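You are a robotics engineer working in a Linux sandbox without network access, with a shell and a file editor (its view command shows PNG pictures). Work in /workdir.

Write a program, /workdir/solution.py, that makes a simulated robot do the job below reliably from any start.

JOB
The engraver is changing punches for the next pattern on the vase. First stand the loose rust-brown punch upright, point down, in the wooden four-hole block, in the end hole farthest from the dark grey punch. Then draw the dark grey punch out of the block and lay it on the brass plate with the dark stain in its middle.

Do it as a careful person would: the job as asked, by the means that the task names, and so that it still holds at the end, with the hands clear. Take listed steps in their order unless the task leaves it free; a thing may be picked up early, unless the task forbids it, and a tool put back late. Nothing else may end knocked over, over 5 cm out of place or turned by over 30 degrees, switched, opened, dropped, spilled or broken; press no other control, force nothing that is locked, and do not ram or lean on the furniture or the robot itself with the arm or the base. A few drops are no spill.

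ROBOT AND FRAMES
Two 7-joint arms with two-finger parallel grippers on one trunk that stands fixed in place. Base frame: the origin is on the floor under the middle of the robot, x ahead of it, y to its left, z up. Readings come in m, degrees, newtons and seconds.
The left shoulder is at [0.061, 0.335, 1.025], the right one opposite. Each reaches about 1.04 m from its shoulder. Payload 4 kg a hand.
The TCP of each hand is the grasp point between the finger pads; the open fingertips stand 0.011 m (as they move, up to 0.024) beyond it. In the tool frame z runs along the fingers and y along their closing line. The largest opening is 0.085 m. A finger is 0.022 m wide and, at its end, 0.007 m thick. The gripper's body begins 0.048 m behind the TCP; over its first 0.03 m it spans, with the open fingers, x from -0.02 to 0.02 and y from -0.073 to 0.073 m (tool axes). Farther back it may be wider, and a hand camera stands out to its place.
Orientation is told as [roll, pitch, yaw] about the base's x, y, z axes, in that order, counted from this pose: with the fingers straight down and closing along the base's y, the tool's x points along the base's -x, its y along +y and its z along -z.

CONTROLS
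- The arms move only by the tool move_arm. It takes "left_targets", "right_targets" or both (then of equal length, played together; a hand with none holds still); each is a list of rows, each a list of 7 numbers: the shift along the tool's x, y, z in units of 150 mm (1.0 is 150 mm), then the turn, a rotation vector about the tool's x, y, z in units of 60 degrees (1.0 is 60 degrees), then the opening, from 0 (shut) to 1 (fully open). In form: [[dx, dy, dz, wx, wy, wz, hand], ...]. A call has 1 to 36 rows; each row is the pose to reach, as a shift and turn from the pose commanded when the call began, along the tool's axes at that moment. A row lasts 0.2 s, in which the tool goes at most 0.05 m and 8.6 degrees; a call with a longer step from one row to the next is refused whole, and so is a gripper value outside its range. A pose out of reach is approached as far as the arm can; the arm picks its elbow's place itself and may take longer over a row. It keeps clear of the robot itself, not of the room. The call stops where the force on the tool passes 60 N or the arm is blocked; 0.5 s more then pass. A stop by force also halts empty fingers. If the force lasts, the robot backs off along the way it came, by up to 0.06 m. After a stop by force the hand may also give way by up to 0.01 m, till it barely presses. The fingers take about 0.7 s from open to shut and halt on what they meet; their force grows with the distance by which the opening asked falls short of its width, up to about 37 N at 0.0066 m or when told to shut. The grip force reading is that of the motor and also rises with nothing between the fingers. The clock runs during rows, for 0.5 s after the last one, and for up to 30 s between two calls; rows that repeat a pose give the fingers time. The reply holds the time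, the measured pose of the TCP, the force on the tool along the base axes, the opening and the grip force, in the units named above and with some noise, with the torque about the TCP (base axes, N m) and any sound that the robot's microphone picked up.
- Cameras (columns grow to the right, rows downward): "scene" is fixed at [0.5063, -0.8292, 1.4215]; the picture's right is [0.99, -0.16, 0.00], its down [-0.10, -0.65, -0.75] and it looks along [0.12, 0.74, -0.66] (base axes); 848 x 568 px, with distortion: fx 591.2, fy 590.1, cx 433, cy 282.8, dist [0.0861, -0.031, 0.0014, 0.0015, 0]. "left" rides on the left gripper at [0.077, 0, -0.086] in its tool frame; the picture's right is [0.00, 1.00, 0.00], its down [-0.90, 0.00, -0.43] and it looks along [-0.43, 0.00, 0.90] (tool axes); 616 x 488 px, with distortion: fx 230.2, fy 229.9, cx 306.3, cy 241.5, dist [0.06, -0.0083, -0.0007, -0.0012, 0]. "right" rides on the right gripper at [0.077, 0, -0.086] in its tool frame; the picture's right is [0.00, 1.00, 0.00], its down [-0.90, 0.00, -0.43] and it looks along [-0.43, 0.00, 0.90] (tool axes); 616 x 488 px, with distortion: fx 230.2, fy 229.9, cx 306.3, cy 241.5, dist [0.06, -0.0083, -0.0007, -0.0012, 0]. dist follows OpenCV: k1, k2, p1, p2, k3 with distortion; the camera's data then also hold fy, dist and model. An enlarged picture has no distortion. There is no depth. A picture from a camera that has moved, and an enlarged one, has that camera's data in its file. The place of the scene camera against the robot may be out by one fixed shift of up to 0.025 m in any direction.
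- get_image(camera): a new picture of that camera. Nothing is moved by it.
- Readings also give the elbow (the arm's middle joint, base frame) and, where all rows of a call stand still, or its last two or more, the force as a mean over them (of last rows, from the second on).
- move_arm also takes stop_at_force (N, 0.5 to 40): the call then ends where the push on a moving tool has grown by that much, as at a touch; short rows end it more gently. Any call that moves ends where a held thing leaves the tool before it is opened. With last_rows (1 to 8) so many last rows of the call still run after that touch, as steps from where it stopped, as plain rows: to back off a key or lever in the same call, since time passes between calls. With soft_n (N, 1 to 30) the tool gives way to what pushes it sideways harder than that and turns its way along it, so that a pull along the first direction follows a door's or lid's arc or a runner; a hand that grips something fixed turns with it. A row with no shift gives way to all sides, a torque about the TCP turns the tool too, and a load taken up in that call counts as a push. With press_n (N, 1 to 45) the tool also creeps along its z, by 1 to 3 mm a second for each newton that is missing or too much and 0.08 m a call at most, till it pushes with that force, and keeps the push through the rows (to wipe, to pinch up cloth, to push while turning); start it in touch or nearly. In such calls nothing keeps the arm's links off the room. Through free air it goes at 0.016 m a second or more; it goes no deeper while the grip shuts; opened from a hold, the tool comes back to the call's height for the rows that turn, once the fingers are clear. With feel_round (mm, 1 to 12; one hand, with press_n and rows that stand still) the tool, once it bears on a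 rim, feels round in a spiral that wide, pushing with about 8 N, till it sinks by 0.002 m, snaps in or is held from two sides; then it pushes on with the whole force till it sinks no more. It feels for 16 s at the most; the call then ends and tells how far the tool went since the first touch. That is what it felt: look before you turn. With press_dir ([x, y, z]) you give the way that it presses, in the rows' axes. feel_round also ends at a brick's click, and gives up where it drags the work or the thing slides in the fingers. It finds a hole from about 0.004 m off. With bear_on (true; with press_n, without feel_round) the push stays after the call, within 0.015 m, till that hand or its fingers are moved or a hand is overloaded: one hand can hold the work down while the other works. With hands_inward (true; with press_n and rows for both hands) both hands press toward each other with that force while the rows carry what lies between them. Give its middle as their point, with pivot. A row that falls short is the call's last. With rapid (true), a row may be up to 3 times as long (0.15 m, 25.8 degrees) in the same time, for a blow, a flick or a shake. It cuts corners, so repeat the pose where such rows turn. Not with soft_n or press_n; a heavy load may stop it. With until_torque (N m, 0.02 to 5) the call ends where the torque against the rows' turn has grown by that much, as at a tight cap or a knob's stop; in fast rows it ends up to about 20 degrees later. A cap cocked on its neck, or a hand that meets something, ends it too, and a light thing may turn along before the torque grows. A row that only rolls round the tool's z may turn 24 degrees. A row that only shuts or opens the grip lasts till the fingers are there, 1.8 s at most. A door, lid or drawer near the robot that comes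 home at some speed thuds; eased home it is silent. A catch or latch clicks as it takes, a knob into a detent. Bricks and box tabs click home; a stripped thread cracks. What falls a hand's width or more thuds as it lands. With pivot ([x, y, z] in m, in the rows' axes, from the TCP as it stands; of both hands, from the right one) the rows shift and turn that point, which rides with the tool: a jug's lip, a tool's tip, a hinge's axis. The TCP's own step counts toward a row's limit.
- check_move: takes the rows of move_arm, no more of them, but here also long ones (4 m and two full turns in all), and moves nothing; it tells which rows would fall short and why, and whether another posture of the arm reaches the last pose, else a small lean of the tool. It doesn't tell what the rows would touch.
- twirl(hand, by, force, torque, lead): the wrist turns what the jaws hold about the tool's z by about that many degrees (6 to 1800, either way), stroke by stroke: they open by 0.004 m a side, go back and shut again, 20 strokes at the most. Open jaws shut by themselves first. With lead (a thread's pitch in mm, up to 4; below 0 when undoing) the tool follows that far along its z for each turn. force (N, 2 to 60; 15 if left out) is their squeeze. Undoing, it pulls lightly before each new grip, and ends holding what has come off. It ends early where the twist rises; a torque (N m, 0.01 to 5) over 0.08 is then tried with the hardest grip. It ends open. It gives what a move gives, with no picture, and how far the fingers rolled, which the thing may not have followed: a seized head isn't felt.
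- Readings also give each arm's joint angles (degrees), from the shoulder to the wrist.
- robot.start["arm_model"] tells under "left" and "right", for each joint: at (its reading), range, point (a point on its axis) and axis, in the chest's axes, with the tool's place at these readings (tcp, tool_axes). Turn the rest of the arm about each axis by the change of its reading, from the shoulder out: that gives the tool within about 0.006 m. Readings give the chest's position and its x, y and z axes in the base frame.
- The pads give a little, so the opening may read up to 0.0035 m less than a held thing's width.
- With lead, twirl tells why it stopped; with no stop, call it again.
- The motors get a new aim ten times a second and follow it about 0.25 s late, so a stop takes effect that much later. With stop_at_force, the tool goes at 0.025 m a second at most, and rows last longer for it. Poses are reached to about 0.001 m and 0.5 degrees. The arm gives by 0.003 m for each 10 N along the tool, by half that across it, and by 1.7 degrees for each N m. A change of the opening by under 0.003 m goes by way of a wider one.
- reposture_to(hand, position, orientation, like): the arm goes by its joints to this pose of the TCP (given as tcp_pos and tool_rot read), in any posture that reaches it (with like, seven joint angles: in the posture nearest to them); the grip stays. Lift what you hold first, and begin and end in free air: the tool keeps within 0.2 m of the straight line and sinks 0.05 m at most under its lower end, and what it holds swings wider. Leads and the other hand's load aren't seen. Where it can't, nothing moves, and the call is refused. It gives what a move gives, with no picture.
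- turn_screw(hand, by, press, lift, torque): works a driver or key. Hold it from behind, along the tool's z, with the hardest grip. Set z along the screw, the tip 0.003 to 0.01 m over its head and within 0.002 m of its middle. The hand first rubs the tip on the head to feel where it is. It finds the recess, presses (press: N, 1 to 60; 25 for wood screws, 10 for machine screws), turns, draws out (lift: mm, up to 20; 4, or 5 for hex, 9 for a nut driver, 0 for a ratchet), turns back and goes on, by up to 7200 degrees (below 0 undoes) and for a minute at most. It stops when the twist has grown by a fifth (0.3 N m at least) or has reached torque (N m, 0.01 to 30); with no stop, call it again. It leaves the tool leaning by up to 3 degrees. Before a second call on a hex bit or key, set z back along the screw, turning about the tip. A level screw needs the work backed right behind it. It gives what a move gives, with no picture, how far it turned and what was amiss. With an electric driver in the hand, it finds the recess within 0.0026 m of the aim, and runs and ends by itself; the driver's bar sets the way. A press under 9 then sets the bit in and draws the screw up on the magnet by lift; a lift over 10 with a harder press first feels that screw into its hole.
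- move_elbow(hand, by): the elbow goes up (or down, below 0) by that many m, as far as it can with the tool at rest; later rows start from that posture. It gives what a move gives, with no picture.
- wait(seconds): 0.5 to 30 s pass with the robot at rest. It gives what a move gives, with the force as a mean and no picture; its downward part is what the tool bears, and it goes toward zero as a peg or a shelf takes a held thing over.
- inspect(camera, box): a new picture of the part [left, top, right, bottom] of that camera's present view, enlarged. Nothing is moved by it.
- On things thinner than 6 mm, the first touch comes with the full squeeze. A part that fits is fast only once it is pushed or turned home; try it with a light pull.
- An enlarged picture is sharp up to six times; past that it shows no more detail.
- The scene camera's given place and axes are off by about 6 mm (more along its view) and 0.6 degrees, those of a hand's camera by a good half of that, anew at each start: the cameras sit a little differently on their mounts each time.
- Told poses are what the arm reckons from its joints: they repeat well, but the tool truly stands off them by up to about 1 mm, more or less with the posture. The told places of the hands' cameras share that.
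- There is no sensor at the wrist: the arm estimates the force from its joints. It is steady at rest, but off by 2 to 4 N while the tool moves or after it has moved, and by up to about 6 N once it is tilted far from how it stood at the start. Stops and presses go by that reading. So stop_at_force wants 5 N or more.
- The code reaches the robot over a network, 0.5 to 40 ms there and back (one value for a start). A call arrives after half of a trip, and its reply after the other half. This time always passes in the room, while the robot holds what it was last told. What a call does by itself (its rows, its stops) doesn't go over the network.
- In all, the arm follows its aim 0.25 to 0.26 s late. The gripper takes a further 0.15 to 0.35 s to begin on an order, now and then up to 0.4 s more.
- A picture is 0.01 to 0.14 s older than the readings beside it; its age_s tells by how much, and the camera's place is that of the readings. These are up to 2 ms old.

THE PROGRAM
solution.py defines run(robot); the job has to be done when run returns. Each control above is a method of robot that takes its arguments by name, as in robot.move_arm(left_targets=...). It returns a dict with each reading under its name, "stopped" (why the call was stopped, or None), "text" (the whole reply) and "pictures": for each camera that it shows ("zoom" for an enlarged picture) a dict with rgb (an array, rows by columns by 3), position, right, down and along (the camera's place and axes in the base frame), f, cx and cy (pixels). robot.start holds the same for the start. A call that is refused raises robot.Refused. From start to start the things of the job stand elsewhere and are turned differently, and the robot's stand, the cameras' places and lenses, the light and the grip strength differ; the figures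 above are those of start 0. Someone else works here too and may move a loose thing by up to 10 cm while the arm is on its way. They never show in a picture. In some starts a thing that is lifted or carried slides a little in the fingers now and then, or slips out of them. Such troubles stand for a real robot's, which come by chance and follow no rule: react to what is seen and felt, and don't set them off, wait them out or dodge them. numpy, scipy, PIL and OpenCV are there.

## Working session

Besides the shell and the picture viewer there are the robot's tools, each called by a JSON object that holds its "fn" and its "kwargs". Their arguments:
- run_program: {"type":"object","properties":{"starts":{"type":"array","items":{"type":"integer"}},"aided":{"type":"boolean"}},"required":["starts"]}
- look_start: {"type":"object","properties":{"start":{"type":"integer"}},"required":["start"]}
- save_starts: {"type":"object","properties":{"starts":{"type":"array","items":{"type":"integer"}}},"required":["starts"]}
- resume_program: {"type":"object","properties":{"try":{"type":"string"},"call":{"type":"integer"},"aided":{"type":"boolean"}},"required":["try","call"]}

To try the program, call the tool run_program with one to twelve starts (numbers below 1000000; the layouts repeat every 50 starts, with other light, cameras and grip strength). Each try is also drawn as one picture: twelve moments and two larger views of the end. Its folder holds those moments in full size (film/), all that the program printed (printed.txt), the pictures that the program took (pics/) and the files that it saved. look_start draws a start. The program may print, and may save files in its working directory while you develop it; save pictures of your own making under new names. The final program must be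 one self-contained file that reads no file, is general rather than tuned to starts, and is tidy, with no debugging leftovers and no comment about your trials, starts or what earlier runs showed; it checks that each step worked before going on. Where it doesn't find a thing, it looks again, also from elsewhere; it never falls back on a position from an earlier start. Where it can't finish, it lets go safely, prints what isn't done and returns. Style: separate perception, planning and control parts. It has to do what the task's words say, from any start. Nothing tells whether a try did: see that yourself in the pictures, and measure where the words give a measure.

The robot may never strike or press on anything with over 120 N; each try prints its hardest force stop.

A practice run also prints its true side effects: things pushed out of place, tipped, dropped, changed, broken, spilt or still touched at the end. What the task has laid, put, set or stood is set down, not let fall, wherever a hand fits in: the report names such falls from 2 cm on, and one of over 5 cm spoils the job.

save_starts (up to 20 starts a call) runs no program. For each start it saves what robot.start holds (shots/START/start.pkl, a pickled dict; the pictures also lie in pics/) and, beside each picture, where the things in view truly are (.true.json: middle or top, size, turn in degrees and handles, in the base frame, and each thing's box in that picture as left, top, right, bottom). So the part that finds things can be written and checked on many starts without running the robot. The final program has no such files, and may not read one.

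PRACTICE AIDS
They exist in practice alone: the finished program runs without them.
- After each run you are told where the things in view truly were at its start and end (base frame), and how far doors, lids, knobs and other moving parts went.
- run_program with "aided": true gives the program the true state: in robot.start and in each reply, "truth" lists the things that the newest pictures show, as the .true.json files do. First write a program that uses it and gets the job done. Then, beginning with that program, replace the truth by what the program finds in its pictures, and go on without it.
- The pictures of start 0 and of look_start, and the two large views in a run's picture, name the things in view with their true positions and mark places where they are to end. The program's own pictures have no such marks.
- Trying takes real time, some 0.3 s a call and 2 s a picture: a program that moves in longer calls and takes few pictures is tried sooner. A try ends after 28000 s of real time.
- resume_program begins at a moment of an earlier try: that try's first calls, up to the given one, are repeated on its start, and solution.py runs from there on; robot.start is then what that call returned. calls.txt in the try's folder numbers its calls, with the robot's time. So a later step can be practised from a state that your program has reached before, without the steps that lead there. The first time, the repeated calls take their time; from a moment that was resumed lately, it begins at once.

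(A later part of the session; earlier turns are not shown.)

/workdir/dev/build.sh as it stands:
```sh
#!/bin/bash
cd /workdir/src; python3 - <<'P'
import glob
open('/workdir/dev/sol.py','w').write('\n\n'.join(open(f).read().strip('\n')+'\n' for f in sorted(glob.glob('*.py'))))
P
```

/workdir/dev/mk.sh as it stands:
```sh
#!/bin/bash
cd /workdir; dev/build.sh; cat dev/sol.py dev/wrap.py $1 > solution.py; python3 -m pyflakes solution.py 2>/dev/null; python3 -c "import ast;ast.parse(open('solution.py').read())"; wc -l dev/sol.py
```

```bash
cd /workdir && cat src/f_arm.py src/g_job.py
```

```text
# ======================================================================================
# Control
# ======================================================================================

class Arm:
    """One arm with its gripper and its camera."""
    ROWS_PER_CALL = 36
    TOUCH_FORCE = 6.0
    RESTING_JOINTS = [-45.0, 25.0, -35.0, 88.0, 15.0, 72.0, 115.0]

    def __init__(self, robot, side):
        self.robot, self.side = robot, side
        self.opening = FULL_OPENING
        self.load = None                # the punch in the hand, in the tool frame
        self.mount, self.mount_support = np.zeros(6), 0.5
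        forearm = np.subtract(robot.start[f"{side}_tcp_pos"], robot.start[f"{side}_elbow"])
        wrist_roll = robot.start[f"{side}_joint angles"][6]
        self.note(robot.start, bearing(forearm) + OUTWARD[side] * (180.0 - wrist_roll))

    @property
    def calibrated(self):
        return self.mount_support > 0.85

    def note(self, reply, rough_yaw):
        roll, pitch, yaw = reply[f"{self.side}_tool_rot"]
        self.pose = Pose(np.array(reply[f"{self.side}_tcp_pos"]), np.array([roll, pitch, wrap(yaw, rough_yaw)]))
        self.width = reply[f"{self.side}_grip_width"]
        self.joints = np.array(reply[f"{self.side}_joint angles"])

    def rows(self, poses):
        turns = Rotation.from_matrix([self.pose.axes.T @ pose.axes for pose in poses]).as_rotvec(degrees=True)
        rows = [[*self.pose.to_tool(pose.position) / 0.15, *rotvec / 60.0, self.opening / FULL_OPENING]
                for pose, rotvec in zip(poses, turns)]
        return {f"{self.side}_targets": np.array(rows).tolist()}

    def can_follow(self, poses):
        samples = np.unique(np.linspace(0, len(poses) - 1, self.ROWS_PER_CALL).round().astype(int))
        try:
            return "fall short" not in self.robot.check_move(**self.rows([poses[k] for k in samples]))["text"]
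        except self.robot.Refused:
            return False

    def follow(self, poses, **options):
        """Move through poses. Returns why the arm stopped on the way, or None."""
        while poses:
            poses = line(self.pose, poses[0])[:-1] + poses
            part, poses = poses[:self.ROWS_PER_CALL], poses[self.ROWS_PER_CALL:]
            try:
                reply = self.robot.move_arm(**self.rows(part), **options)
            except self.robot.Refused as refusal:
                raise Trouble(f"the {self.side} arm refused a move: {refusal}") from None
            self.note(reply, part[len(part) // 2].angles[2])
            if self.load is not None and self.width < PUNCH_RADIUS:
                self.load = None
                raise Trouble(f"the punch slipped out of the {self.side} hand")
            if reply["stopped"]:
                return reply["stopped"]
            if np.linalg.norm(self.pose.position - part[-1].position) > 0.012:
                raise Trouble(f"the {self.side} arm fell short of a pose")
        return None

    def move(self, poses, **options):
        """Move through poses where nothing should be in the way."""
        stopped = self.follow(poses, **options)
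        if stopped:
            raise Trouble(f"the {self.side} arm was stopped: {stopped}")

    def travel(self, goal, safe_height):
        self.move(route(self.side, self.pose, goal, safe_height))

    def slide(self, goal, step=0.02):
        self.move([drawn_in(self.side, pose) for pose in line(self.pose, goal, step)])

    def ease(self, goal):
        """Move slowly in a straight line, ready to stop at anything in the way."""
        self.move(line(self.pose, goal, 0.005), stop_at_force=2 * self.TOUCH_FORCE)

    def touch_down(self, distance):
        """Lower the hand by up to this distance. Returns whether it or its load touched something."""
        poses = line(self.pose, self.pose.shifted(-UP * distance), 0.002)
        return self.follow(poses, stop_at_force=self.TOUCH_FORCE) is not None

    def relax(self):
        """At the resting place: take the usual posture again, if the elbow has wandered from it."""
        if self.load is None and np.max(np.abs(self.joints - self.RESTING_JOINTS)) > 20.0:
            with suppress(self.robot.Refused):
                self.note(self.robot.reposture_to(hand=self.side, position=self.pose.position.tolist(),
                                                  orientation=wrap(self.pose.angles).tolist(),
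                                                  like=self.RESTING_JOINTS), self.pose.angles[2])

    def set_opening(self, opening):
        self.opening = opening
        self.move([self.pose] * 3)

    def release(self, opening):
        self.load = None
        self.set_opening(opening)

    def view_of(self, picture):
        """The view in a picture just taken. Its camera's place tells the pose more steadily than the readings."""
        axes = np.column_stack([picture[name] for name in CAMERA_AXES]) @ HAND_CAMERA_AXES.T
        self.pose = Pose.from_axes(axes, self.pose.angles[2]).putting(HAND_CAMERA, picture["position"])
        return View(picture, self.mount, self.width if self.load is None else 0.0)

    def look(self):
        """A wide view. While the fingers are fully open it also shows how the camera sits."""
        view = self.view_of(self.robot.get_image(camera=self.side)["pictures"][self.side])
        if self.width > FULL_OPENING - 0.001 and not self.calibrated:
            mount, mount_support = calibrate_mount(view.picture, self.pose)
            if mount_support > self.mount_support:
                self.mount, self.mount_support = mount, mount_support
        return self.view_of(view.picture)

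    def zoom(self, points, margin):
        """An enlarged view of these points and a margin round them."""
        lens = View({**self.robot.start["pictures"][self.side], "position": self.pose.to_base(HAND_CAMERA),
                     **dict(zip(CAMERA_AXES, (self.pose.axes @ HAND_CAMERA_AXES).T))}, self.mount)
        pixels, size = lens.project(points), np.array(lens.rgb.shape[1::-1])
        needed = np.ptp(pixels, axis=0) + 2 * margin * lens.pixels_per_metre(points).max()
        half = size * np.clip(np.max(needed / size), 0.2, 0.95) / 2
        middle = np.clip((pixels.min(axis=0) + pixels.max(axis=0)) / 2, half, size - half)
        box = np.concatenate([middle - half, middle + half]).round().astype(int).tolist()
        return self.view_of(self.robot.inspect(camera=self.side, box=box)["pictures"]["zoom"])


class Arms:
    """Both arms: one works at a time, while the other rests or watches."""

    def __init__(self, robot, world):
        self.world = world
        self.by_side = {side: Arm(robot, side) for side in OUTWARD}

    def __iter__(self):
        return iter(self.by_side.values())

    def other(self, arm):
        return first(each for each in self if each is not arm)

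    def rest(self, arm):
        pose = rest_pose(arm.side, self.world.safe_height)
        if np.linalg.norm(arm.pose.position - pose.position) > 0.08 or abs(arm.pose.angles[2] - pose.angles[2]) > 10.0:
            arm.travel(pose, self.world.safe_height)
            arm.relax()

    def use(self, side):
        """The arm on this side, with the other one out of its way."""
        self.rest(self.other(self.by_side[side]))
        return self.by_side[side]

    def nearest(self, place):
        """The arm to look at a place with: one that holds a punch stays over the bench."""
        return self.use(min(sides_for(place), key=lambda side: self.by_side[side].load is None))
# ======================================================================================
# The job: looking, handling, and checking
# ======================================================================================

class Scout:
    """Takes the cameras to where they see a thing, and keeps the world up to date."""
    SEARCH = [(0.0, 0.2), (0.0, -0.25), (0.0, 0.5), (0.0, -0.55), (0.2, 0.15), (0.2, -0.15), (-0.12, 0.1), (-0.12, -0.1)]

    def __init__(self, robot, arms, world):
        self.robot, self.arms, self.world = robot, arms, world

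    def scene(self):
        return View(self.robot.get_image(camera="scene")["pictures"]["scene"])

    def over(self, arm, place, elevation, shift=0.0):
        """Bring a hand's camera to where it looks down on a place."""
        pose = overview(arm.side, place, elevation, self.world.safe_height)
        if arm.load is None:
            arm.opening = FULL_OPENING
        arm.travel(pose.shifted(shift), self.world.safe_height)
        return arm

    def stereo(self, arm, points, elevation, across):
        """Two enlarged views of these points, from places that lie apart in the direction `across`."""
        return [self.over(arm, points.mean(axis=0), elevation, across * aside).zoom(points, 0.03)
                for aside in (-0.06, 0.06)]

    def beside(self, watcher, arm, hole):
        """Bring the watcher's camera to where it sees a hole across the other hand."""
        target = self.world.block.hole(hole) + UP * 0.02
        watcher.opening = FULL_OPENING
        if not watcher.calibrated:
            self.over(watcher, self.world.on_bench(target + (0.0, 0.3 * OUTWARD[watcher.side], 0.0)), 70.0).look()
        watcher.travel(side_view(watcher.side, target, arm.pose.angles[2]), self.world.safe_height)

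    def wide_views(self, likely_places):
        """Views of the likely places, then of the rest of the bench, each with its arm and its place."""
        others = (self.world.block.top + (x, y, 0.0) for x, y in self.SEARCH)
        for place in map(self.world.on_bench, chain(likely_places, others)):
            arm = self.over(self.arms.nearest(place), place, 70.0)
            yield arm, arm.look(), place

    def block_places(self):
        if self.world.block is not None:
            yield self.world.block.top
        yield from (block.top for block in spot_blocks(self.scene()))
        yield from (np.array([0.7, y, self.world.safe_height - TRAVEL_HEIGHT]) for y in (0.0, 0.3, -0.3))

    def find_block(self, elevation):
        """See where the block is and what stands in it."""
        world = self.world
        for place in self.block_places():
            arm = self.over(self.arms.nearest(place), place, elevation)
            block = self.block_in(arm.look())
            if block is None:
                continue
            world.see_block(block)
            heads = [block.hole(hole) + UP * (PUNCH_LENGTH - HOLE_DEPTH) for hole in (0, -1)]
            views = self.stereo(arm, np.vstack([block.corners(), heads]), elevation, arm.pose.axes[:, 1])
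            block = refine_block(views, block)
            if block is not None:
                world.see_block(block)
                world.standing = find_standing_punches(views, world.block)
                return
        raise Trouble("the four-hole block is nowhere to be seen")

    def block_in(self, view):
        """The block in a wide view, where it was or elsewhere, or None."""
        return (self.world.block and refine_block([view], self.world.block)) or find_block(view)

    def find_punch(self, colour, likely_places):
        """A punch, in the block or lying loose."""
        block = self.world.block
        standing = first(punch for punch in self.world.standing.values() if punch.colour == colour)
        if standing is not None:
            return standing
        for arm, view, place in self.wide_views(likely_places):
            strokes = spot_lying_punches(view.screened(block), colour, place, 0.35)[:3]
            strokes += [stroke for stroke in spot_lying_punches(view, colour, block.top, 0.15)
                        if block.outside_by(stroke.middle) < 0.03][:2]
            for stroke in strokes:
                views = self.stereo(arm, stroke.ends, 70.0, np.cross(UP, stroke.axis))
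                punch = confirm_lying_punch([view.screened(block) for view in views], stroke)
                if punch is not None:
                    return punch
        raise Trouble(f"the {colour} punch is nowhere to be seen")

    def plate_places(self):
        if self.world.plate is not None:
            yield self.world.plate
        plate = find_plate(self.scene(), self.world.on_bench(self.world.block.top))
        if plate is not None:
            yield plate

    def find_plate(self):
        plate = first(find_plate(view, place) for _, view, place in self.wide_views(self.plate_places()))
        if plate is None:
            raise Trouble("the stained brass plate is nowhere to be seen")
        self.world.plate = plate

    def free_places(self):
        """Bare places on the bench, beside the block."""
        for _, view, place in islice(self.wide_views([]), 4):
            yield from find_free_places(view, place)[:60]

    def check_load(self, arm):
        """See how the punch lies in the hand, as far as the hand's own camera shows it."""
        if points_ahead(arm.load):
            self.update_load(arm, [arm.zoom(arm.load.to_base(arm.pose).at(np.array([0.0, GRIP_AT])), 0.03)])

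    def watch_load(self, arm, watcher):
        """See how the held punch stands to the block, from the hand itself and from the side."""
        world = self.world
        lower_end = arm.load.to_base(arm.pose).at(np.array([0.0, GRIP_AT]))
        side = watcher.zoom(np.vstack([world.block.corners(), lower_end]), 0.02)
        block = refine_block([side], world.block)
        if block is None or level_distance(block.top, world.block.top) > 0.008:
            block = self.block_in(watcher.look())
            if block is None:
                raise Trouble("the block is out of sight")
            world.see_block(Block(np.array([*block.top[:2], world.block.top[2]]), block.yaw))
        own_block = refine_block([arm.look()], world.block) or world.block
        own = arm.zoom(lower_end, 0.03)
        self.update_load(arm, [own.shifted(world.block.top - own_block.top), side.shifted(world.block.top - block.top)])

    @staticmethod
    def update_load(arm, views):
        punch = find_held_punch(views, arm.load.to_base(arm.pose), arm.pose)
        if punch is None:
            raise Trouble(f"the punch doesn't show as it should in the {arm.side} hand")
        arm.load = punch.to_tool(arm.pose)


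class Handler:
    """Picks punches up and sets them down, looking again just before each touch."""
    HIGH, LOW = 0.085, 0.015        # of a point over its hole
    PAST = 0.016                    # how far a touch aims past what it expects

    def __init__(self, arms, scout, world):
        self.arms, self.scout, self.world = arms, scout, world

    def reaches(self, side, pose):
        arm = self.arms.use(side)
        return arm.can_follow(route(side, arm.pose, pose, self.world.safe_height))

    def hover(self, arm, poses, height):
        """Go to this height over the first of the poses that the arm can reach."""
        pose = first(pose for pose in poses if self.reaches(arm.side, pose))
        if pose is None:
            raise Trouble(f"the {arm.side} arm has no way to set the punch down there")
        arm.travel(pose.shifted(UP * height), self.world.safe_height)

    def pick(self, punch, destination, delivers):
        """Pick a punch up, if possible with a grasp that `delivers`. Returns the arm that holds it."""
        hole = first(hole for hole, standing in self.world.standing.items() if standing is punch)
        ways = lying_grasps if hole is None else standing_grasps
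        grasps = list(ways(punch, self.world, sides_for((punch.middle + destination) / 2)))
        good = (grasp for grasp in grasps if delivers(grasp.side, grasp.held))
        grasp = first(grasp for grasp in chain(good, grasps) if self.reaches(grasp.side, grasp.pose))
        if grasp is None:
            raise Trouble(f"no hand fits round the {punch.colour} punch where it is")
        arm = self.arms.use(grasp.side)
        arm.opening = FULL_OPENING
        if hole is None:
            self.close_in_on_lying(arm, punch, grasp)
        else:
            self.close_in_on_standing(arm, hole, grasp)
        arm.set_opening(0.0)
        if not 0.7 < arm.width / (2 * PUNCH_RADIUS) < 1.7:
            arm.set_opening(grasp.opening)
            raise Trouble(f"the fingers shut to {arm.width:.4f} m, which is not the punch")
        arm.load = grasp.held
        self.world.standing.pop(hole, None)
        arm.slide(arm.pose.shifted(UP * (HOLE_DEPTH + 0.02)), 0.008)
        self.scout.check_load(arm)
        return arm

    def close_in_on_lying(self, arm, punch, grasp):
        def corrected(pose, punch):
            seen = track_lying_punch(arm.zoom(punch.ends, 0.025).screened(self.world.block), punch)
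            if seen is None:
                raise Trouble(f"the {punch.colour} punch no longer lies where it did")
            return pose.shifted(seen.at(grip_of(grasp.held)) - punch.at(grip_of(grasp.held))), seen

        arm.travel(grasp.pose.backed(0.08), self.world.safe_height)
        arm.look()
        pose, punch = corrected(grasp.pose, punch)
        arm.opening = grasp.opening
        arm.slide(pose.shifted(UP * 0.035))
        pose, punch = corrected(pose, punch)
        arm.ease(pose.shifted(UP * 0.014))
        pose, punch = corrected(pose, punch)
        arm.slide(pose.shifted(UP * 0.012))
        if not arm.touch_down(0.012 + self.PAST):
            arm.slide(pose.shifted(-UP * 0.002))
        if arm.pose.position[2] > pose.position[2] + 0.006:
            raise Trouble("the fingers met something before they were down beside the punch")

    def close_in_on_standing(self, arm, hole, grasp):
        world = self.world
        planned = world.standing[hole]
        arm.travel(grasp.pose.backed(0.07).shifted(UP * 0.05), world.safe_height)
        block = refine_block([arm.look()], world.block)
        if block is None or level_distance(block.top, world.block.top) > 0.008:
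            raise Trouble("the block no longer stands where it did")
        world.see_block(block)
        punch = world.standing[hole]
        arm.opening = grasp.opening
        arm.ease(grasp.pose.shifted(punch.point - planned.point).backed(0.03))
        punch = track_standing_punch(arm.zoom(punch.at(np.array([HOLE_DEPTH, PUNCH_LENGTH])), 0.015), punch, block)
        if punch is None:
            raise Trouble(f"the {planned.colour} punch no longer stands where it did")
        arm.ease(grasp.pose.shifted(punch.at(GRIP_AT) - planned.at(GRIP_AT)))

    def stand(self, arm, hole):
        """Stand the held punch in a hole."""
        world, watcher = self.world, self.arms.other(arm)
        self.hover(arm, stand_poses(arm.side, arm.load, world, hole), HOLE_DEPTH + self.HIGH)
        self.scout.beside(watcher, arm, hole)
        for _ in range(3):
            self.aim_at_hole(arm, watcher, hole)
            arm.touch_down(self.LOW + HOLE_DEPTH + self.PAST)
            depth = world.block.top[2] - arm.load.to_base(arm.pose).point[2]
            if -0.006 < depth - HOLE_DEPTH < 0.009:
                arm.release(1.5 * WORK_OPENING)
                arm.slide(arm.pose.backed(0.06), 0.01)
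                return
            arm.slide(arm.pose.shifted(UP * (depth + self.LOW)), 0.008)
        raise Trouble(f"the punch stopped {depth:.3f} m deep in its hole")

    def aim_at_hole(self, arm, watcher, hole):
        """Bring the held punch upright just over a hole."""
        world = self.world
        for _ in range(8):
            self.scout.watch_load(arm, watcher)
            poses = stand_poses(arm.side, arm.load, world, hole)
            if not poses:
                raise Trouble("the punch can't be stood up as it now lies in the fingers")
            punch = arm.load.to_base(arm.pose)
            wanted = in_hole(punch.colour, world.block, hole, self.LOW)
            off = punch.point - wanted.point
            if np.linalg.norm(off * (1, 1, 0.2)) < 0.001 and angle_between(punch.axis, wanted.axis) < 1.2:
                return
            if np.linalg.norm(off[:2]) < 0.03:
                arm.ease(pose_for(arm.load, wanted, arm.pose.angles))
            else:
                self.hover(arm, poses, HOLE_DEPTH + self.HIGH)
                self.scout.beside(watcher, arm, hole)
        raise Trouble("the punch doesn't come to rest over its hole")

    def lay_on_plate(self, arm):
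        world = self.world
        for _ in range(4):
            expected = world.plate
            self.hover(arm, lay_poses(arm.side, arm.load, world, expected + UP * PLATE_FLOOR), 0.035)
            self.scout.check_load(arm)
            world.plate = refine_plate(arm.look(), expected)
            if world.plate is None:
                world.plate = expected
                self.scout.find_plate()
            elif level_distance(world.plate, arm.load.to_base(arm.pose).middle) < 0.012:
                arm.slide(arm.pose.shifted((world.plate - arm.load.to_base(arm.pose).middle) * (1, 1, 0)))
                return self.lay(arm, world.plate[2] + PLATE_FLOOR)
        raise Trouble("the plate doesn't stay where it was seen")

    def lay_aside(self, arm, delivers):
        """Lay the held punch on a bare place, so that it can be picked up in a way that `delivers`."""
        self.hover(arm, handy_lay_poses(arm.side, arm.load, self.world, self.scout.free_places(), delivers), 0.035)
        self.lay(arm, self.world.block.bench)

    def lay(self, arm, surface):
        """Lower the held, level punch onto a surface at this height and let go."""
        def gap():
            return arm.load.to_base(arm.pose).middle[2] - PUNCH_RADIUS - surface

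        for _ in range(3):
            if arm.touch_down(gap() + self.PAST) and gap() < 0.01:
                arm.release(WORK_OPENING)
                return arm.slide(arm.pose.shifted(UP * 0.05), 0.01)
        raise Trouble(f"the punch came to rest {gap():.3f} m over where it should lie")

    def let_go(self, arm):
        """Lower the held punch, level, onto whatever is under the hand, and let go."""
        punch = arm.load.to_base(arm.pose)
        level = level_pose(arm.side, arm.load, laid_at(punch.colour, punch.middle, bearing(punch.axis)))
        arm.slide(level)
        if arm.touch_down(punch.middle[2] - self.world.block.bench + 2 * self.PAST):
            arm.release(WORK_OPENING)
            arm.slide(arm.pose.shifted(UP * 0.05), 0.01)


class Job:
    """Looks at how things stand, takes the step that is due, and looks again."""
    STEPS = ("stand the brown punch in the block", "lay the grey punch on the plate")
    ROUNDS = 14
    PATIENCE = 4        # rounds in a row that may end in trouble
    UPRIGHT = 9.0

    def __init__(self, robot):
        self.world = World(safe_height=min(robot.start[f"{side}_tcp_pos"][2] for side in OUTWARD))
        self.arms = Arms(robot, self.world)
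        self.scout = Scout(robot, self.arms, self.world)
        self.handler = Handler(self.arms, self.scout, self.world)
        self.hole = None                                # the one for the brown punch
        self.last_seen = {"brown": [], "grey": []}
        self.set_down = set()                           # the punches last let go of where they belong
        self.straightenings = 3                         # how often a leaning punch may yet be stood anew
        self.undone = self.STEPS

    def run(self):
        failures = 0
        for number in range(self.ROUNDS):
            failures = 0 if self.attempt(self.take_step, (50.0, 55.0, 45.0)[number % 3]) else failures + 1
            if failures:
                self.recover()
            if not self.undone or failures > self.PATIENCE:
                break
        for arm in self.arms:
            if arm.load is not None:
                self.attempt(self.handler.let_go, arm)
        for arm in self.arms:
            self.attempt(self.arms.rest, arm)
        print(f"Not seen to be done: {'; '.join(self.undone)}." if self.undone else "Both punches are in place.")

    @staticmethod
    def attempt(action, *arguments):
        """Whether an action went through without trouble."""
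        try:
            action(*arguments)
        except Trouble as trouble:
            print(f"Trouble: {trouble}.")
            return False
        return True

    def take_step(self, elevation):
        for arm in self.arms:
            self.arms.rest(arm)
        self.scout.find_block(elevation)
        if not self.brown_stands():
            self.undone = self.STEPS
            self.bring("brown", self.world.block.hole(self.hole), self.can_stand,
                       lambda arm: self.handler.stand(arm, self.hole))
            return
        self.undone, self.straightenings = self.STEPS[1:], 0
        if self.grey_lies():
            self.undone = ()
        else:
            self.bring("grey", self.world.plate, self.can_lay, self.handler.lay_on_plate)

    def can_stand(self, side, held):
        return bool(stand_poses(side, held, self.world, self.hole))

    def can_lay(self, side, held):
        return bool(lay_poses(side, held, self.world, self.world.plate + UP * PLATE_FLOOR))

    def brown_stands(self):
        standing = self.world.standing
        if self.hole is None:
            grey_hole = first(hole for hole, punch in standing.items() if punch.colour == "grey")
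            if grey_hole is None:
                raise Trouble("no grey punch shows in the block")
            self.hole = 0 if HOLE_OFFSETS[grey_hole] > 0 else len(HOLE_OFFSETS) - 1
        punch = standing.get(self.hole)
        if punch is None or punch.colour != "brown" or "brown" not in self.set_down:
            return False
        if punch.lean > self.UPRIGHT and self.straightenings > 0:
            self.straightenings -= 1
            return False
        return True

    def grey_lies(self):
        self.scout.find_plate()
        if "grey" not in self.set_down:
            return False
        off = self.scout.find_punch("grey", [self.world.plate]).middle - self.world.plate
        return np.linalg.norm(off[:2]) < 0.035 and off[2] < PLATE_HEIGHT

    def bring(self, colour, destination, delivers, deliver):
        """Fetch a punch and deliver it, or else lay it where it can be fetched in a better way."""
        self.set_down.discard(colour)
        punch = self.scout.find_punch(colour, self.last_seen[colour])
        self.last_seen[colour] = [punch.middle]
        arm = self.handler.pick(punch, destination, delivers)
        try:
            if delivers(arm.side, arm.load):
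                deliver(arm)
                self.set_down.add(colour)
            else:
                self.handler.lay_aside(arm, delivers)
        finally:
            self.last_seen[colour] = [arm.pose.position]

    def recover(self):
        """Get the hands up and empty."""
        for arm in self.arms:
            self.attempt(arm.slide, arm.pose.raised_to(self.world.safe_height), 0.015)
            if arm.load is not None:
                self.attempt(self.handler.lay_aside, arm, lambda side, held: True)


def run(robot):
    Job(robot).run()
```

```bash
cd /workdir && dev/mk.sh && tail -3 solution.py
```

```text
1523 dev/sol.py
    finally:
        G.update(orig); del G['print']
        _pk.dump(spy.log, open('log.pkl', 'wb')); print('calls', spy.n, 'time', spy.t)
```

{"fn": "run_program", "kwargs": {"starts": [600,651,702,753,804,855,906,957,1008,1059,1110,1161]}}

```text
start 600: the program ran to its end; ended at 156 s after 93 calls; force stops 0; side effects: none; picture: runs/013_start600/film.png
truly, at the start (base frame, m): engraving punch middle [0.671, 0.207, 0.724], turned -91.0 degrees; punch block hole top [0.7, -0.11, 0.732], turned -90.0 degrees; dot punch middle [0.704, 0.01, 0.789], turned -90.0 degrees; tarnished brass plate middle [0.643, -0.369, 0.73], turned -128.0 degrees; punch block middle [0.7, -0.05, 0.746], turned -90.0 degrees
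truly, at the end (base frame, m): engraving punch middle [0.703, -0.11, 0.789], turned -168.0 degrees; punch block hole top [0.7, -0.11, 0.732], turned -90.0 degrees; dot punch middle [0.643, -0.368, 0.728], turned 166.0 degrees; tarnished brass plate middle [0.643, -0.369, 0.73], turned -128.0 degrees; wooden beater middle [0.72, 0.37, 0.736], turned 0.0 degrees
Both punches are in place.
calls 93 time 155.8

start 651: the program ran to its end; ended at 148 s after 87 calls; force stops 0; side effects: none; picture: runs/013_start651/film.png
truly, at the start (base frame, m): engraving punch middle [0.671, 0.257, 0.724], turned -91.0 degrees; punch block hole top [0.7, -0.06, 0.732], turned -90.0 degrees; dot punch middle [0.704, 0.06, 0.789], turned -90.0 degrees; tarnished brass plate middle [0.724, -0.265, 0.73], turned 88.0 degrees; punch block middle [0.7, 0.0, 0.746], turned -90.0 degrees; wooden beater middle [0.72, 0.42, 0.736], turned 0.0 degrees
truly, at the end (base frame, m): engraving punch middle [0.703, -0.059, 0.789], turned -168.0 degrees; punch block hole top [0.7, -0.06, 0.732], turned -90.0 degrees; dot punch middle [0.723, -0.266, 0.728], turned 165.0 degrees; tarnished brass plate middle [0.724, -0.265, 0.73], turned 88.0 degrees; wooden beater middle [0.72, 0.42, 0.736], turned 0.0 degrees
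Both punches are in place.
calls 87 time 148.4

start 702: the program ran to its end; ended at 147 s after 89 calls; force stops 0; side effects: none; picture: runs/013_start702/film.png
truly, at the start (base frame, m): engraving punch middle [0.671, 0.257, 0.724], turned -91.0 degrees; punch block hole top [0.7, -0.06, 0.732], turned -90.0 degrees; dot punch middle [0.704, 0.06, 0.789], turned -90.0 degrees; tarnished brass plate middle [0.678, -0.33, 0.73], turned 54.0 degrees; punch block middle [0.7, 0.0, 0.746], turned -90.0 degrees; wooden beater middle [0.72, 0.42, 0.736], turned 0.0 degrees
truly, at the end (base frame, m): engraving punch middle [0.704, -0.058, 0.789], turned -168.0 degrees; punch block hole top [0.7, -0.06, 0.732], turned -90.0 degrees; dot punch middle [0.679, -0.328, 0.728], turned 165.0 degrees; tarnished brass plate middle [0.678, -0.33, 0.73], turned 54.0 degrees; wooden beater middle [0.72, 0.42, 0.736], turned 0.0 degrees
Both punches are in place.
calls 89 time 146.8

start 753: the program ran to its end; ended at 155 s after 99 calls; force stops 0; side effects: none; picture: runs/013_start753/film.png
truly, at the start (base frame, m): engraving punch middle [0.721, 0.257, 0.724], turned -91.0 degrees; punch block hole top [0.75, -0.06, 0.732], turned -90.0 degrees; dot punch middle [0.754, 0.06, 0.789], turned -90.0 degrees; tarnished brass plate middle [0.69, -0.379, 0.73], turned -23.0 degrees; punch block middle [0.75, 0.0, 0.746], turned -90.0 degrees; wooden beater middle [0.77, 0.42, 0.736], turned 0.0 degrees
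truly, at the end (base frame, m): engraving punch middle [0.753, -0.058, 0.789], turned -168.0 degrees; punch block hole top [0.75, -0.06, 0.732], turned -90.0 degrees; dot punch middle [0.689, -0.381, 0.728], turned 165.0 degrees; tarnished brass plate middle [0.69, -0.379, 0.73], turned -23.0 degrees; wooden beater middle [0.77, 0.42, 0.736], turned 0.0 degrees
Both punches are in place.
calls 99 time 155.2

start 804: the program ran to its end; ended at 149 s after 88 calls; force stops 0; side effects: none; picture: runs/013_start804/film.png
truly, at the start (base frame, m): engraving punch middle [0.671, 0.207, 0.724], turned -91.0 degrees; punch block hole top [0.7, -0.11, 0.732], turned -90.0 degrees; dot punch middle [0.704, 0.01, 0.789], turned -90.0 degrees; tarnished brass plate middle [0.631, -0.407, 0.73], turned 167.0 degrees; wooden beater middle [0.72, 0.37, 0.736], turned 0.0 degrees; punch block middle [0.7, -0.05, 0.746], turned -90.0 degrees; empty sachet middle [0.862, 0.153, 0.721], its own corners [[0.862, 0.191, 0.722], [0.855, 0.11, 0.721], [0.899, 0.161, 0.72], [0.899, 0.161, 0.72]], 100% lying open
truly, at the end (base frame, m): engraving punch middle [0.704, -0.109, 0.789], turned -168.0 degrees; punch block hole top [0.7, -0.11, 0.732], turned -90.0 degrees; dot punch middle [0.631, -0.407, 0.728], turned 165.0 degrees; tarnished brass plate middle [0.631, -0.407, 0.73], turned 167.0 degrees; wooden beater middle [0.72, 0.37, 0.736], turned 0.0 degrees
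Both punches are in place.
calls 88 time 149.4

start 855: the program ran to its end; ended at 155 s after 101 calls; force stops 0; side effects: none; picture: runs/013_start855/film.png
truly, at the start (base frame, m): engraving punch middle [0.671, 0.207, 0.724], turned -91.0 degrees; punch block hole top [0.7, -0.11, 0.732], turned -90.0 degrees; dot punch middle [0.704, 0.01, 0.789], turned -90.0 degrees; tarnished brass plate middle [0.622, -0.43, 0.73], turned -101.0 degrees; punch block middle [0.7, -0.05, 0.746], turned -90.0 degrees; wooden beater middle [0.72, 0.37, 0.736], turned 0.0 degrees; empty sachet middle [0.862, 0.153, 0.721], its own corners [[0.862, 0.191, 0.722], [0.855, 0.11, 0.721], [0.899, 0.161, 0.72], [0.899, 0.161, 0.72]], 100% lying open
truly, at the end (base frame, m): engraving punch middle [0.703, -0.11, 0.789], turned -168.0 degrees; punch block hole top [0.7, -0.11, 0.732], turned -90.0 degrees; dot punch middle [0.622, -0.43, 0.728], turned 165.0 degrees; tarnished brass plate middle [0.622, -0.43, 0.73], turned -101.0 degrees; wooden beater middle [0.72, 0.37, 0.736], turned 0.0 degrees
Both punches are in place.
calls 101 time 154.8

start 906: the program ran to its end; ended at 148 s after 89 calls; force stops 0; side effects: none; picture: runs/013_start906/film.png
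truly, at the start (base frame, m): engraving punch middle [0.671, 0.257, 0.724], turned -91.0 degrees; punch block hole top [0.7, -0.06, 0.732], turned -90.0 degrees; dot punch middle [0.704, 0.06, 0.789], turned -90.0 degrees; tarnished brass plate middle [0.644, -0.329, 0.73], turned -128.0 degrees; punch block middle [0.7, 0.0, 0.746], turned -90.0 degrees; wooden beater middle [0.72, 0.42, 0.736], turned 0.0 degrees
truly, at the end (base frame, m): engraving punch middle [0.703, -0.059, 0.789], turned -168.0 degrees; punch block hole top [0.7, -0.06, 0.732], turned -90.0 degrees; dot punch middle [0.644, -0.33, 0.728], turned 165.0 degrees; tarnished brass plate middle [0.644, -0.329, 0.73], turned -128.0 degrees; wooden beater middle [0.72, 0.42, 0.736], turned 0.0 degrees
Both punches are in place.
calls 89 time 148.4

start 957: the program ran to its end; ended at 153 s after 89 calls; force stops 0; side effects: none; picture: runs/013_start957/film.png
truly, at the start (base frame, m): engraving punch middle [0.721, 0.207, 0.724], turned -91.0 degrees; punch block hole top [0.75, -0.11, 0.732], turned -90.0 degrees; dot punch middle [0.754, 0.01, 0.789], turned -90.0 degrees; tarnished brass plate middle [0.772, -0.321, 0.73], turned 48.0 degrees; punch block middle [0.75, -0.05, 0.746], turned -90.0 degrees; wooden beater middle [0.77, 0.37, 0.736], turned 0.0 degrees
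truly, at the end (base frame, m): engraving punch middle [0.753, -0.11, 0.789], turned -168.0 degrees; punch block hole top [0.75, -0.11, 0.732], turned -90.0 degrees; dot punch middle [0.771, -0.322, 0.728], turned 150.0 degrees; tarnished brass plate middle [0.772, -0.321, 0.73], turned 48.0 degrees; wooden beater middle [0.77, 0.37, 0.736], turned 0.0 degrees
Both punches are in place.
calls 89 time 152.8

start 1008: the program ran to its end; ended at 156 s after 95 calls; force stops 0; side effects: none; picture: runs/013_start1008/film.png
truly, at the start (base frame, m): engraving punch middle [0.721, 0.307, 0.724], turned -91.0 degrees; punch block hole top [0.75, -0.01, 0.732], turned -90.0 degrees; dot punch middle [0.754, 0.11, 0.789], turned -90.0 degrees; tarnished brass plate middle [0.684, -0.286, 0.73], turned -25.0 degrees; punch block middle [0.75, 0.05, 0.746], turned -90.0 degrees
truly, at the end (base frame, m): engraving punch middle [0.753, -0.009, 0.789], turned -168.0 degrees; punch block hole top [0.75, -0.01, 0.732], turned -90.0 degrees; dot punch middle [0.684, -0.286, 0.728], turned 166.0 degrees; tarnished brass plate middle [0.684, -0.286, 0.73], turned -25.0 degrees; wooden beater middle [0.77, 0.47, 0.736], turned 0.0 degrees
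Both punches are in place.
calls 95 time 156.0

start 1059: the program ran to its end; ended at 161 s after 95 calls; force stops 0; side effects: none; picture: runs/013_start1059/film.png
truly, at the start (base frame, m): engraving punch middle [0.771, 0.307, 0.724], turned -91.0 degrees; punch block hole top [0.8, -0.01, 0.732], turned -90.0 degrees; dot punch middle [0.804, 0.11, 0.789], turned -90.0 degrees; tarnished brass plate middle [0.774, -0.397, 0.73], turned -1.0 degrees
truly, at the end (base frame, m): engraving punch middle [0.804, -0.009, 0.789], turned -168.0 degrees; punch block hole top [0.8, -0.01, 0.732], turned -90.0 degrees; dot punch middle [0.774, -0.396, 0.728], turned 136.0 degrees; tarnished brass plate middle [0.774, -0.397, 0.73], turned -1.0 degrees; wooden beater middle [0.82, 0.47, 0.736], turned 0.0 degrees
Both punches are in place.
calls 95 time 161.1

start 1110: the program ran to its end; ended at 157 s after 90 calls; force stops 0; side effects: none; picture: runs/013_start1110/film.png
truly, at the start (base frame, m): engraving punch middle [0.771, 0.257, 0.724], turned -91.0 degrees; punch block hole top [0.8, -0.06, 0.732], turned -90.0 degrees; dot punch middle [0.804, 0.06, 0.789], turned -90.0 degrees; tarnished brass plate middle [0.779, -0.33, 0.73], turned 153.0 degrees; punch block middle [0.8, 0.0, 0.746], turned -90.0 degrees
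truly, at the end (base frame, m): engraving punch middle [0.803, -0.059, 0.789], turned -168.0 degrees; punch block hole top [0.8, -0.06, 0.732], turned -90.0 degrees; dot punch middle [0.778, -0.33, 0.728], turned 150.0 degrees; tarnished brass plate middle [0.779, -0.33, 0.73], turned 153.0 degrees; wooden beater middle [0.82, 0.42, 0.736], turned 0.0 degrees
Both punches are in place.
calls 90 time 157.3

start 1161: the program ran to its end; ended at 151 s after 92 calls; force stops 0; side effects: none; picture: runs/013_start1161/film.png
truly, at the start (base frame, m): engraving punch middle [0.671, 0.207, 0.724], turned -91.0 degrees; punch block hole top [0.7, -0.11, 0.732], turned -90.0 degrees; dot punch middle [0.704, 0.01, 0.789], turned -90.0 degrees; tarnished brass plate middle [0.688, -0.36, 0.73], turned 172.0 degrees; punch block middle [0.7, -0.05, 0.746], turned -90.0 degrees; spanner middle [0.92, -0.3, 0.725], turned -85.0 degrees
truly, at the end (base frame, m): engraving punch middle [0.704, -0.109, 0.789], turned -169.0 degrees; punch block hole top [0.7, -0.11, 0.732], turned -90.0 degrees; dot punch middle [0.689, -0.359, 0.728], turned 165.0 degrees; tarnished brass plate middle [0.688, -0.36, 0.73], turned 172.0 degrees; wooden beater middle [0.72, 0.37, 0.736], turned 0.0 degrees
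Both punches are in place.
calls 92 time 150.6
```

```bash
cd /workdir && cp -r src /tmp/src_v2 && dev/mk.sh dev/sc_slip.py
```

```text
1523 dev/sol.py
```

{"fn": "run_program", "kwargs": {"starts": [151,408,459,510,563,614,665,716]}}

```text
start 151: the program ran to its end; ended at 659 s after 436 calls; force stops 0; side effects: none; picture: runs/014_start151/film.png
truly, at the start (base frame, m): engraving punch middle [0.671, 0.257, 0.724], turned -91.0 degrees; punch block hole top [0.7, -0.06, 0.732], turned -90.0 degrees; dot punch middle [0.704, 0.06, 0.789], turned -90.0 degrees; tarnished brass plate middle [0.724, -0.265, 0.73], turned 88.0 degrees; punch block middle [0.7, 0.0, 0.746], turned -90.0 degrees; wooden beater middle [0.72, 0.42, 0.736], turned 0.0 degrees; spanner middle [0.92, -0.25, 0.725], turned -85.0 degrees
truly, at the end (base frame, m): engraving punch middle [0.674, 0.166, 0.724], turned 16.0 degrees; punch block hole top [0.704, -0.068, 0.732], turned -88.0 degrees; dot punch middle [0.71, -0.073, 0.788], turned -91.0 degrees; tarnished brass plate middle [0.724, -0.265, 0.73], turned 88.0 degrees; wooden beater middle [0.72, 0.42, 0.736], turned 0.0 degrees
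{'b': ['travel<hover<stand', 0.32732091641641736], 'g': ['travel<hover<lay_on', 0.7157802694673584], 'stood': False}
SLIP b [0.67, 0.24, 0.97]
Trouble: the punch slipped out of the left hand.
Trouble: the punch stopped 0.022 m deep in its hole.
Trouble: the left arm has no way to set the punch down there.
Trouble: the punch stopped 0.020 m deep in its hole.
Trouble: the punch stopped 0.013 m deep in its hole.
Trouble: the punch stopped 0.013 m deep in its hole.
Not seen to be done: stand the brown punch in the block; lay the grey punch on the plate.
calls 434 time 658.8

start 408: the program ran to its end; ended at 1064 s after 679 calls; force stops 0; side effects: dot punch was dropped, not set down; picture: runs/014_start408/film.png
truly, at the start (base frame, m): engraving punch middle [0.721, 0.307, 0.724], turned -91.0 degrees; punch block hole top [0.75, -0.01, 0.732], turned -90.0 degrees; dot punch middle [0.754, 0.11, 0.789], turned -90.0 degrees; tarnished brass plate middle [0.684, -0.286, 0.73], turned -25.0 degrees; punch block middle [0.75, 0.05, 0.746], turned -90.0 degrees
truly, at the end (base frame, m): engraving punch middle [0.754, -0.01, 0.789], turned -122.0 degrees; punch block hole top [0.75, -0.01, 0.732], turned -90.0 degrees; dot punch middle [0.726, -0.209, 0.725], turned -108.0 degrees; tarnished brass plate middle [0.684, -0.286, 0.73], turned -25.0 degrees; wooden beater middle [0.77, 0.47, 0.736], turned 0.0 degrees
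truly, parts that move: rail nut turns from 0 (shut) to 1440 (open) degrees: 0 at the start, 0 to 0 on the way, 0 at the end
{'b': ['travel<hover<stand', 0.04159406134686683], 'g': ['travel<hover<lay_on', 0.6346885673241801], 'stood': False}
SLIP b [0.72, 0.33, 0.83]
Trouble: the punch slipped out of the left hand.
SLIP g [0.69, -0.2, 0.97]
Trouble: the punch slipped out of the right hand.
Trouble: the grey punch is nowhere to be seen.
Trouble: the grey punch is nowhere to be seen.
Trouble: the grey punch is nowhere to be seen.
Trouble: the grey punch is nowhere to be seen.
Not seen to be done: lay the grey punch on the plate.
calls 675 time 1064.4

start 459: the program ran to its end; ended at 361 s after 213 calls; force stops 0; side effects: none; picture: runs/014_start459/film.png
truly, at the start (base frame, m): engraving punch middle [0.771, 0.307, 0.724], turned -91.0 degrees; punch block hole top [0.8, -0.01, 0.732], turned -90.0 degrees; dot punch middle [0.804, 0.11, 0.789], turned -90.0 degrees; tarnished brass plate middle [0.774, -0.397, 0.73], turned -1.0 degrees; punch block middle [0.8, 0.05, 0.746], turned -90.0 degrees
truly, at the end (base frame, m): engraving punch middle [0.803, -0.007, 0.789], turned -124.0 degrees; punch block hole top [0.8, -0.01, 0.732], turned -90.0 degrees; dot punch middle [0.773, -0.398, 0.728], turned 150.0 degrees; tarnished brass plate middle [0.774, -0.397, 0.73], turned -1.0 degrees; wooden beater middle [0.82, 0.47, 0.736], turned 0.0 degrees
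{'b': ['travel<hover<stand', 0.7236080338382429], 'g': ['slide<pick', 0.16876020123034807], 'stood': False}
SLIP b [0.78, 0.09, 0.97]
Trouble: the punch slipped out of the left hand.
Trouble: the left arm has no way to set the punch down there.
SLIP g [0.79, 0.11, 0.82]
Trouble: the right arm was stopped: emulated slip.
Both punches are in place.
calls 209 time 360.8

start 510: the program ran to its end; ended at 984 s after 621 calls; force stops 0; side effects: punch was dropped, not set down; picture: runs/014_start510/film.png
truly, at the start (base frame, m): engraving punch middle [0.771, 0.257, 0.724], turned -91.0 degrees; punch block hole top [0.8, -0.06, 0.732], turned -90.0 degrees; dot punch middle [0.804, 0.06, 0.789], turned -90.0 degrees; tarnished brass plate middle [0.779, -0.33, 0.73], turned 153.0 degrees; punch block middle [0.8, 0.0, 0.746], turned -90.0 degrees
truly, at the end (base frame, m): engraving punch middle [0.849, -0.053, 0.724], turned 180.0 degrees; punch block hole top [0.8, -0.06, 0.732], turned -90.0 degrees; dot punch middle [0.759, 0.21, 0.724], turned -165.0 degrees; tarnished brass plate middle [0.779, -0.33, 0.73], turned 153.0 degrees; wooden beater middle [0.82, 0.42, 0.736], turned 0.0 degrees
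{'b': ['travel<hover<stand', 0.8986516552945716], 'g': ['travel<hover<lay_on', 0.9960789478238012], 'stood': False}
SLIP b [0.78, -0.05, 0.97]
Trouble: the punch slipped out of the left hand.
Trouble: the brown punch is nowhere to be seen.
Trouble: the punch doesn't show as it should in the left hand.
Trouble: the brown punch is nowhere to be seen.
Trouble: the brown punch is nowhere to be seen.
Not seen to be done: stand the brown punch in the block; lay the grey punch on the plate.
calls 619 time 984.1

start 563: the program ran to its end; ended at 326 s after 213 calls; force stops 0; side effects: dot punch was dropped, not set down; punch was dropped, not set down; picture: runs/014_start563/film.png
truly, at the start (base frame, m): engraving punch middle [0.721, 0.307, 0.724], turned -91.0 degrees; punch block hole top [0.75, -0.01, 0.732], turned -90.0 degrees; dot punch middle [0.754, 0.11, 0.789], turned -90.0 degrees; tarnished brass plate middle [0.722, -0.256, 0.73], turned 153.0 degrees; punch block middle [0.75, 0.05, 0.746], turned -90.0 degrees
truly, at the end (base frame, m): engraving punch middle [0.753, -0.014, 0.789], turned 146.0 degrees; punch block hole top [0.75, -0.01, 0.732], turned -90.0 degrees; dot punch middle [0.721, -0.254, 0.728], turned 165.0 degrees; tarnished brass plate middle [0.722, -0.256, 0.73], turned 153.0 degrees; wooden beater middle [0.77, 0.47, 0.736], turned 0.0 degrees
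{'b': ['travel<hover<stand', 0.17581806348523077], 'g': ['travel<hover<lay_on', 0.5791443592246514], 'stood': False}
SLIP b [0.72, 0.33, 0.91]
Trouble: the punch slipped out of the left hand.
SLIP g [0.7, -0.14, 0.97]
Trouble: the punch slipped out of the right hand.
Both punches are in place.
calls 209 time 325.9

start 614: the program ran to its end; ended at 285 s after 162 calls; force stops 0; side effects: none; picture: runs/014_start614/film.png
truly, at the start (base frame, m): engraving punch middle [0.671, 0.207, 0.724], turned -91.0 degrees; punch block hole top [0.7, -0.11, 0.732], turned -90.0 degrees; dot punch middle [0.704, 0.01, 0.789], turned -90.0 degrees; tarnished brass plate middle [0.725, -0.415, 0.73], turned 179.0 degrees; wooden beater middle [0.72, 0.37, 0.736], turned 0.0 degrees; punch block middle [0.7, -0.05, 0.746], turned -90.0 degrees
truly, at the end (base frame, m): engraving punch middle [0.703, -0.109, 0.789], turned -168.0 degrees; punch block hole top [0.7, -0.11, 0.732], turned -90.0 degrees; dot punch middle [0.725, -0.414, 0.728], turned 150.0 degrees; tarnished brass plate middle [0.725, -0.415, 0.73], turned 179.0 degrees; wooden beater middle [0.72, 0.37, 0.736], turned 0.0 degrees
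{'b': ['travel<hover<stand', 0.2457466559531165], 'g': ['slide<pick', 0.040606468390855244], 'stood': False}
SLIP b [0.67, 0.23, 0.97]
Trouble: the punch slipped out of the left hand.
SLIP g [0.68, 0.01, 0.82]
Trouble: the right arm was stopped: emulated slip.
Both punches are in place.
calls 158 time 284.8

start 665: the program ran to its end; ended at 274 s after 174 calls; force stops 0; side effects: none; picture: runs/014_start665/film.png
truly, at the start (base frame, m): engraving punch middle [0.671, 0.257, 0.724], turned -91.0 degrees; punch block hole top [0.7, -0.06, 0.732], turned -90.0 degrees; dot punch middle [0.704, 0.06, 0.789], turned -90.0 degrees; tarnished brass plate middle [0.744, -0.366, 0.73], turned -171.0 degrees; punch block middle [0.7, 0.0, 0.746], turned -90.0 degrees; wooden beater middle [0.72, 0.42, 0.736], turned 0.0 degrees
truly, at the end (base frame, m): engraving punch middle [0.702, -0.056, 0.789], turned 101.0 degrees; punch block hole top [0.7, -0.06, 0.732], turned -90.0 degrees; dot punch middle [0.744, -0.367, 0.728], turned 150.0 degrees; tarnished brass plate middle [0.744, -0.366, 0.73], turned -171.0 degrees; wooden beater middle [0.72, 0.42, 0.736], turned 0.0 degrees
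{'b': ['travel<hover<stand', 0.1981863453897854], 'g': ['slide<pick', 0.0651989010141224], 'stood': False}
SLIP b [0.67, 0.28, 0.94]
Trouble: the punch slipped out of the left hand.
SLIP g [0.68, 0.06, 0.82]
Trouble: the right arm was stopped: emulated slip.
Both punches are in place.
calls 170 time 274.0

start 716: the program ran to its end; ended at 256 s after 159 calls; force stops 0; side effects: dot punch was dropped, not set down; dot punch was let fall 13 cm into its place; picture: runs/014_start716/film.png
truly, at the start (base frame, m): engraving punch middle [0.721, 0.257, 0.724], turned -91.0 degrees; punch block hole top [0.75, -0.06, 0.732], turned -90.0 degrees; dot punch middle [0.754, 0.06, 0.789], turned -90.0 degrees; tarnished brass plate middle [0.715, -0.28, 0.73], turned 43.0 degrees; punch block middle [0.75, 0.0, 0.746], turned -90.0 degrees; wooden beater middle [0.77, 0.42, 0.736], turned 0.0 degrees
truly, at the end (base frame, m): engraving punch middle [0.753, -0.059, 0.789], turned -169.0 degrees; punch block hole top [0.75, -0.06, 0.732], turned -90.0 degrees; dot punch middle [0.713, -0.28, 0.729], turned 165.0 degrees; tarnished brass plate middle [0.715, -0.28, 0.73], turned 43.0 degrees; wooden beater middle [0.77, 0.42, 0.736], turned 0.0 degrees
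{'b': ['travel<hover<stand', 0.4279174147059287], 'g': ['travel<hover<lay_on', 0.8830576504448098], 'stood': False}
SLIP b [0.71, 0.19, 0.97]
Trouble: the punch slipped out of the left hand.
SLIP g [0.71, -0.3, 0.89]
Trouble: the punch slipped out of the right hand.
Both punches are in place.
calls 155 time 256.0
```

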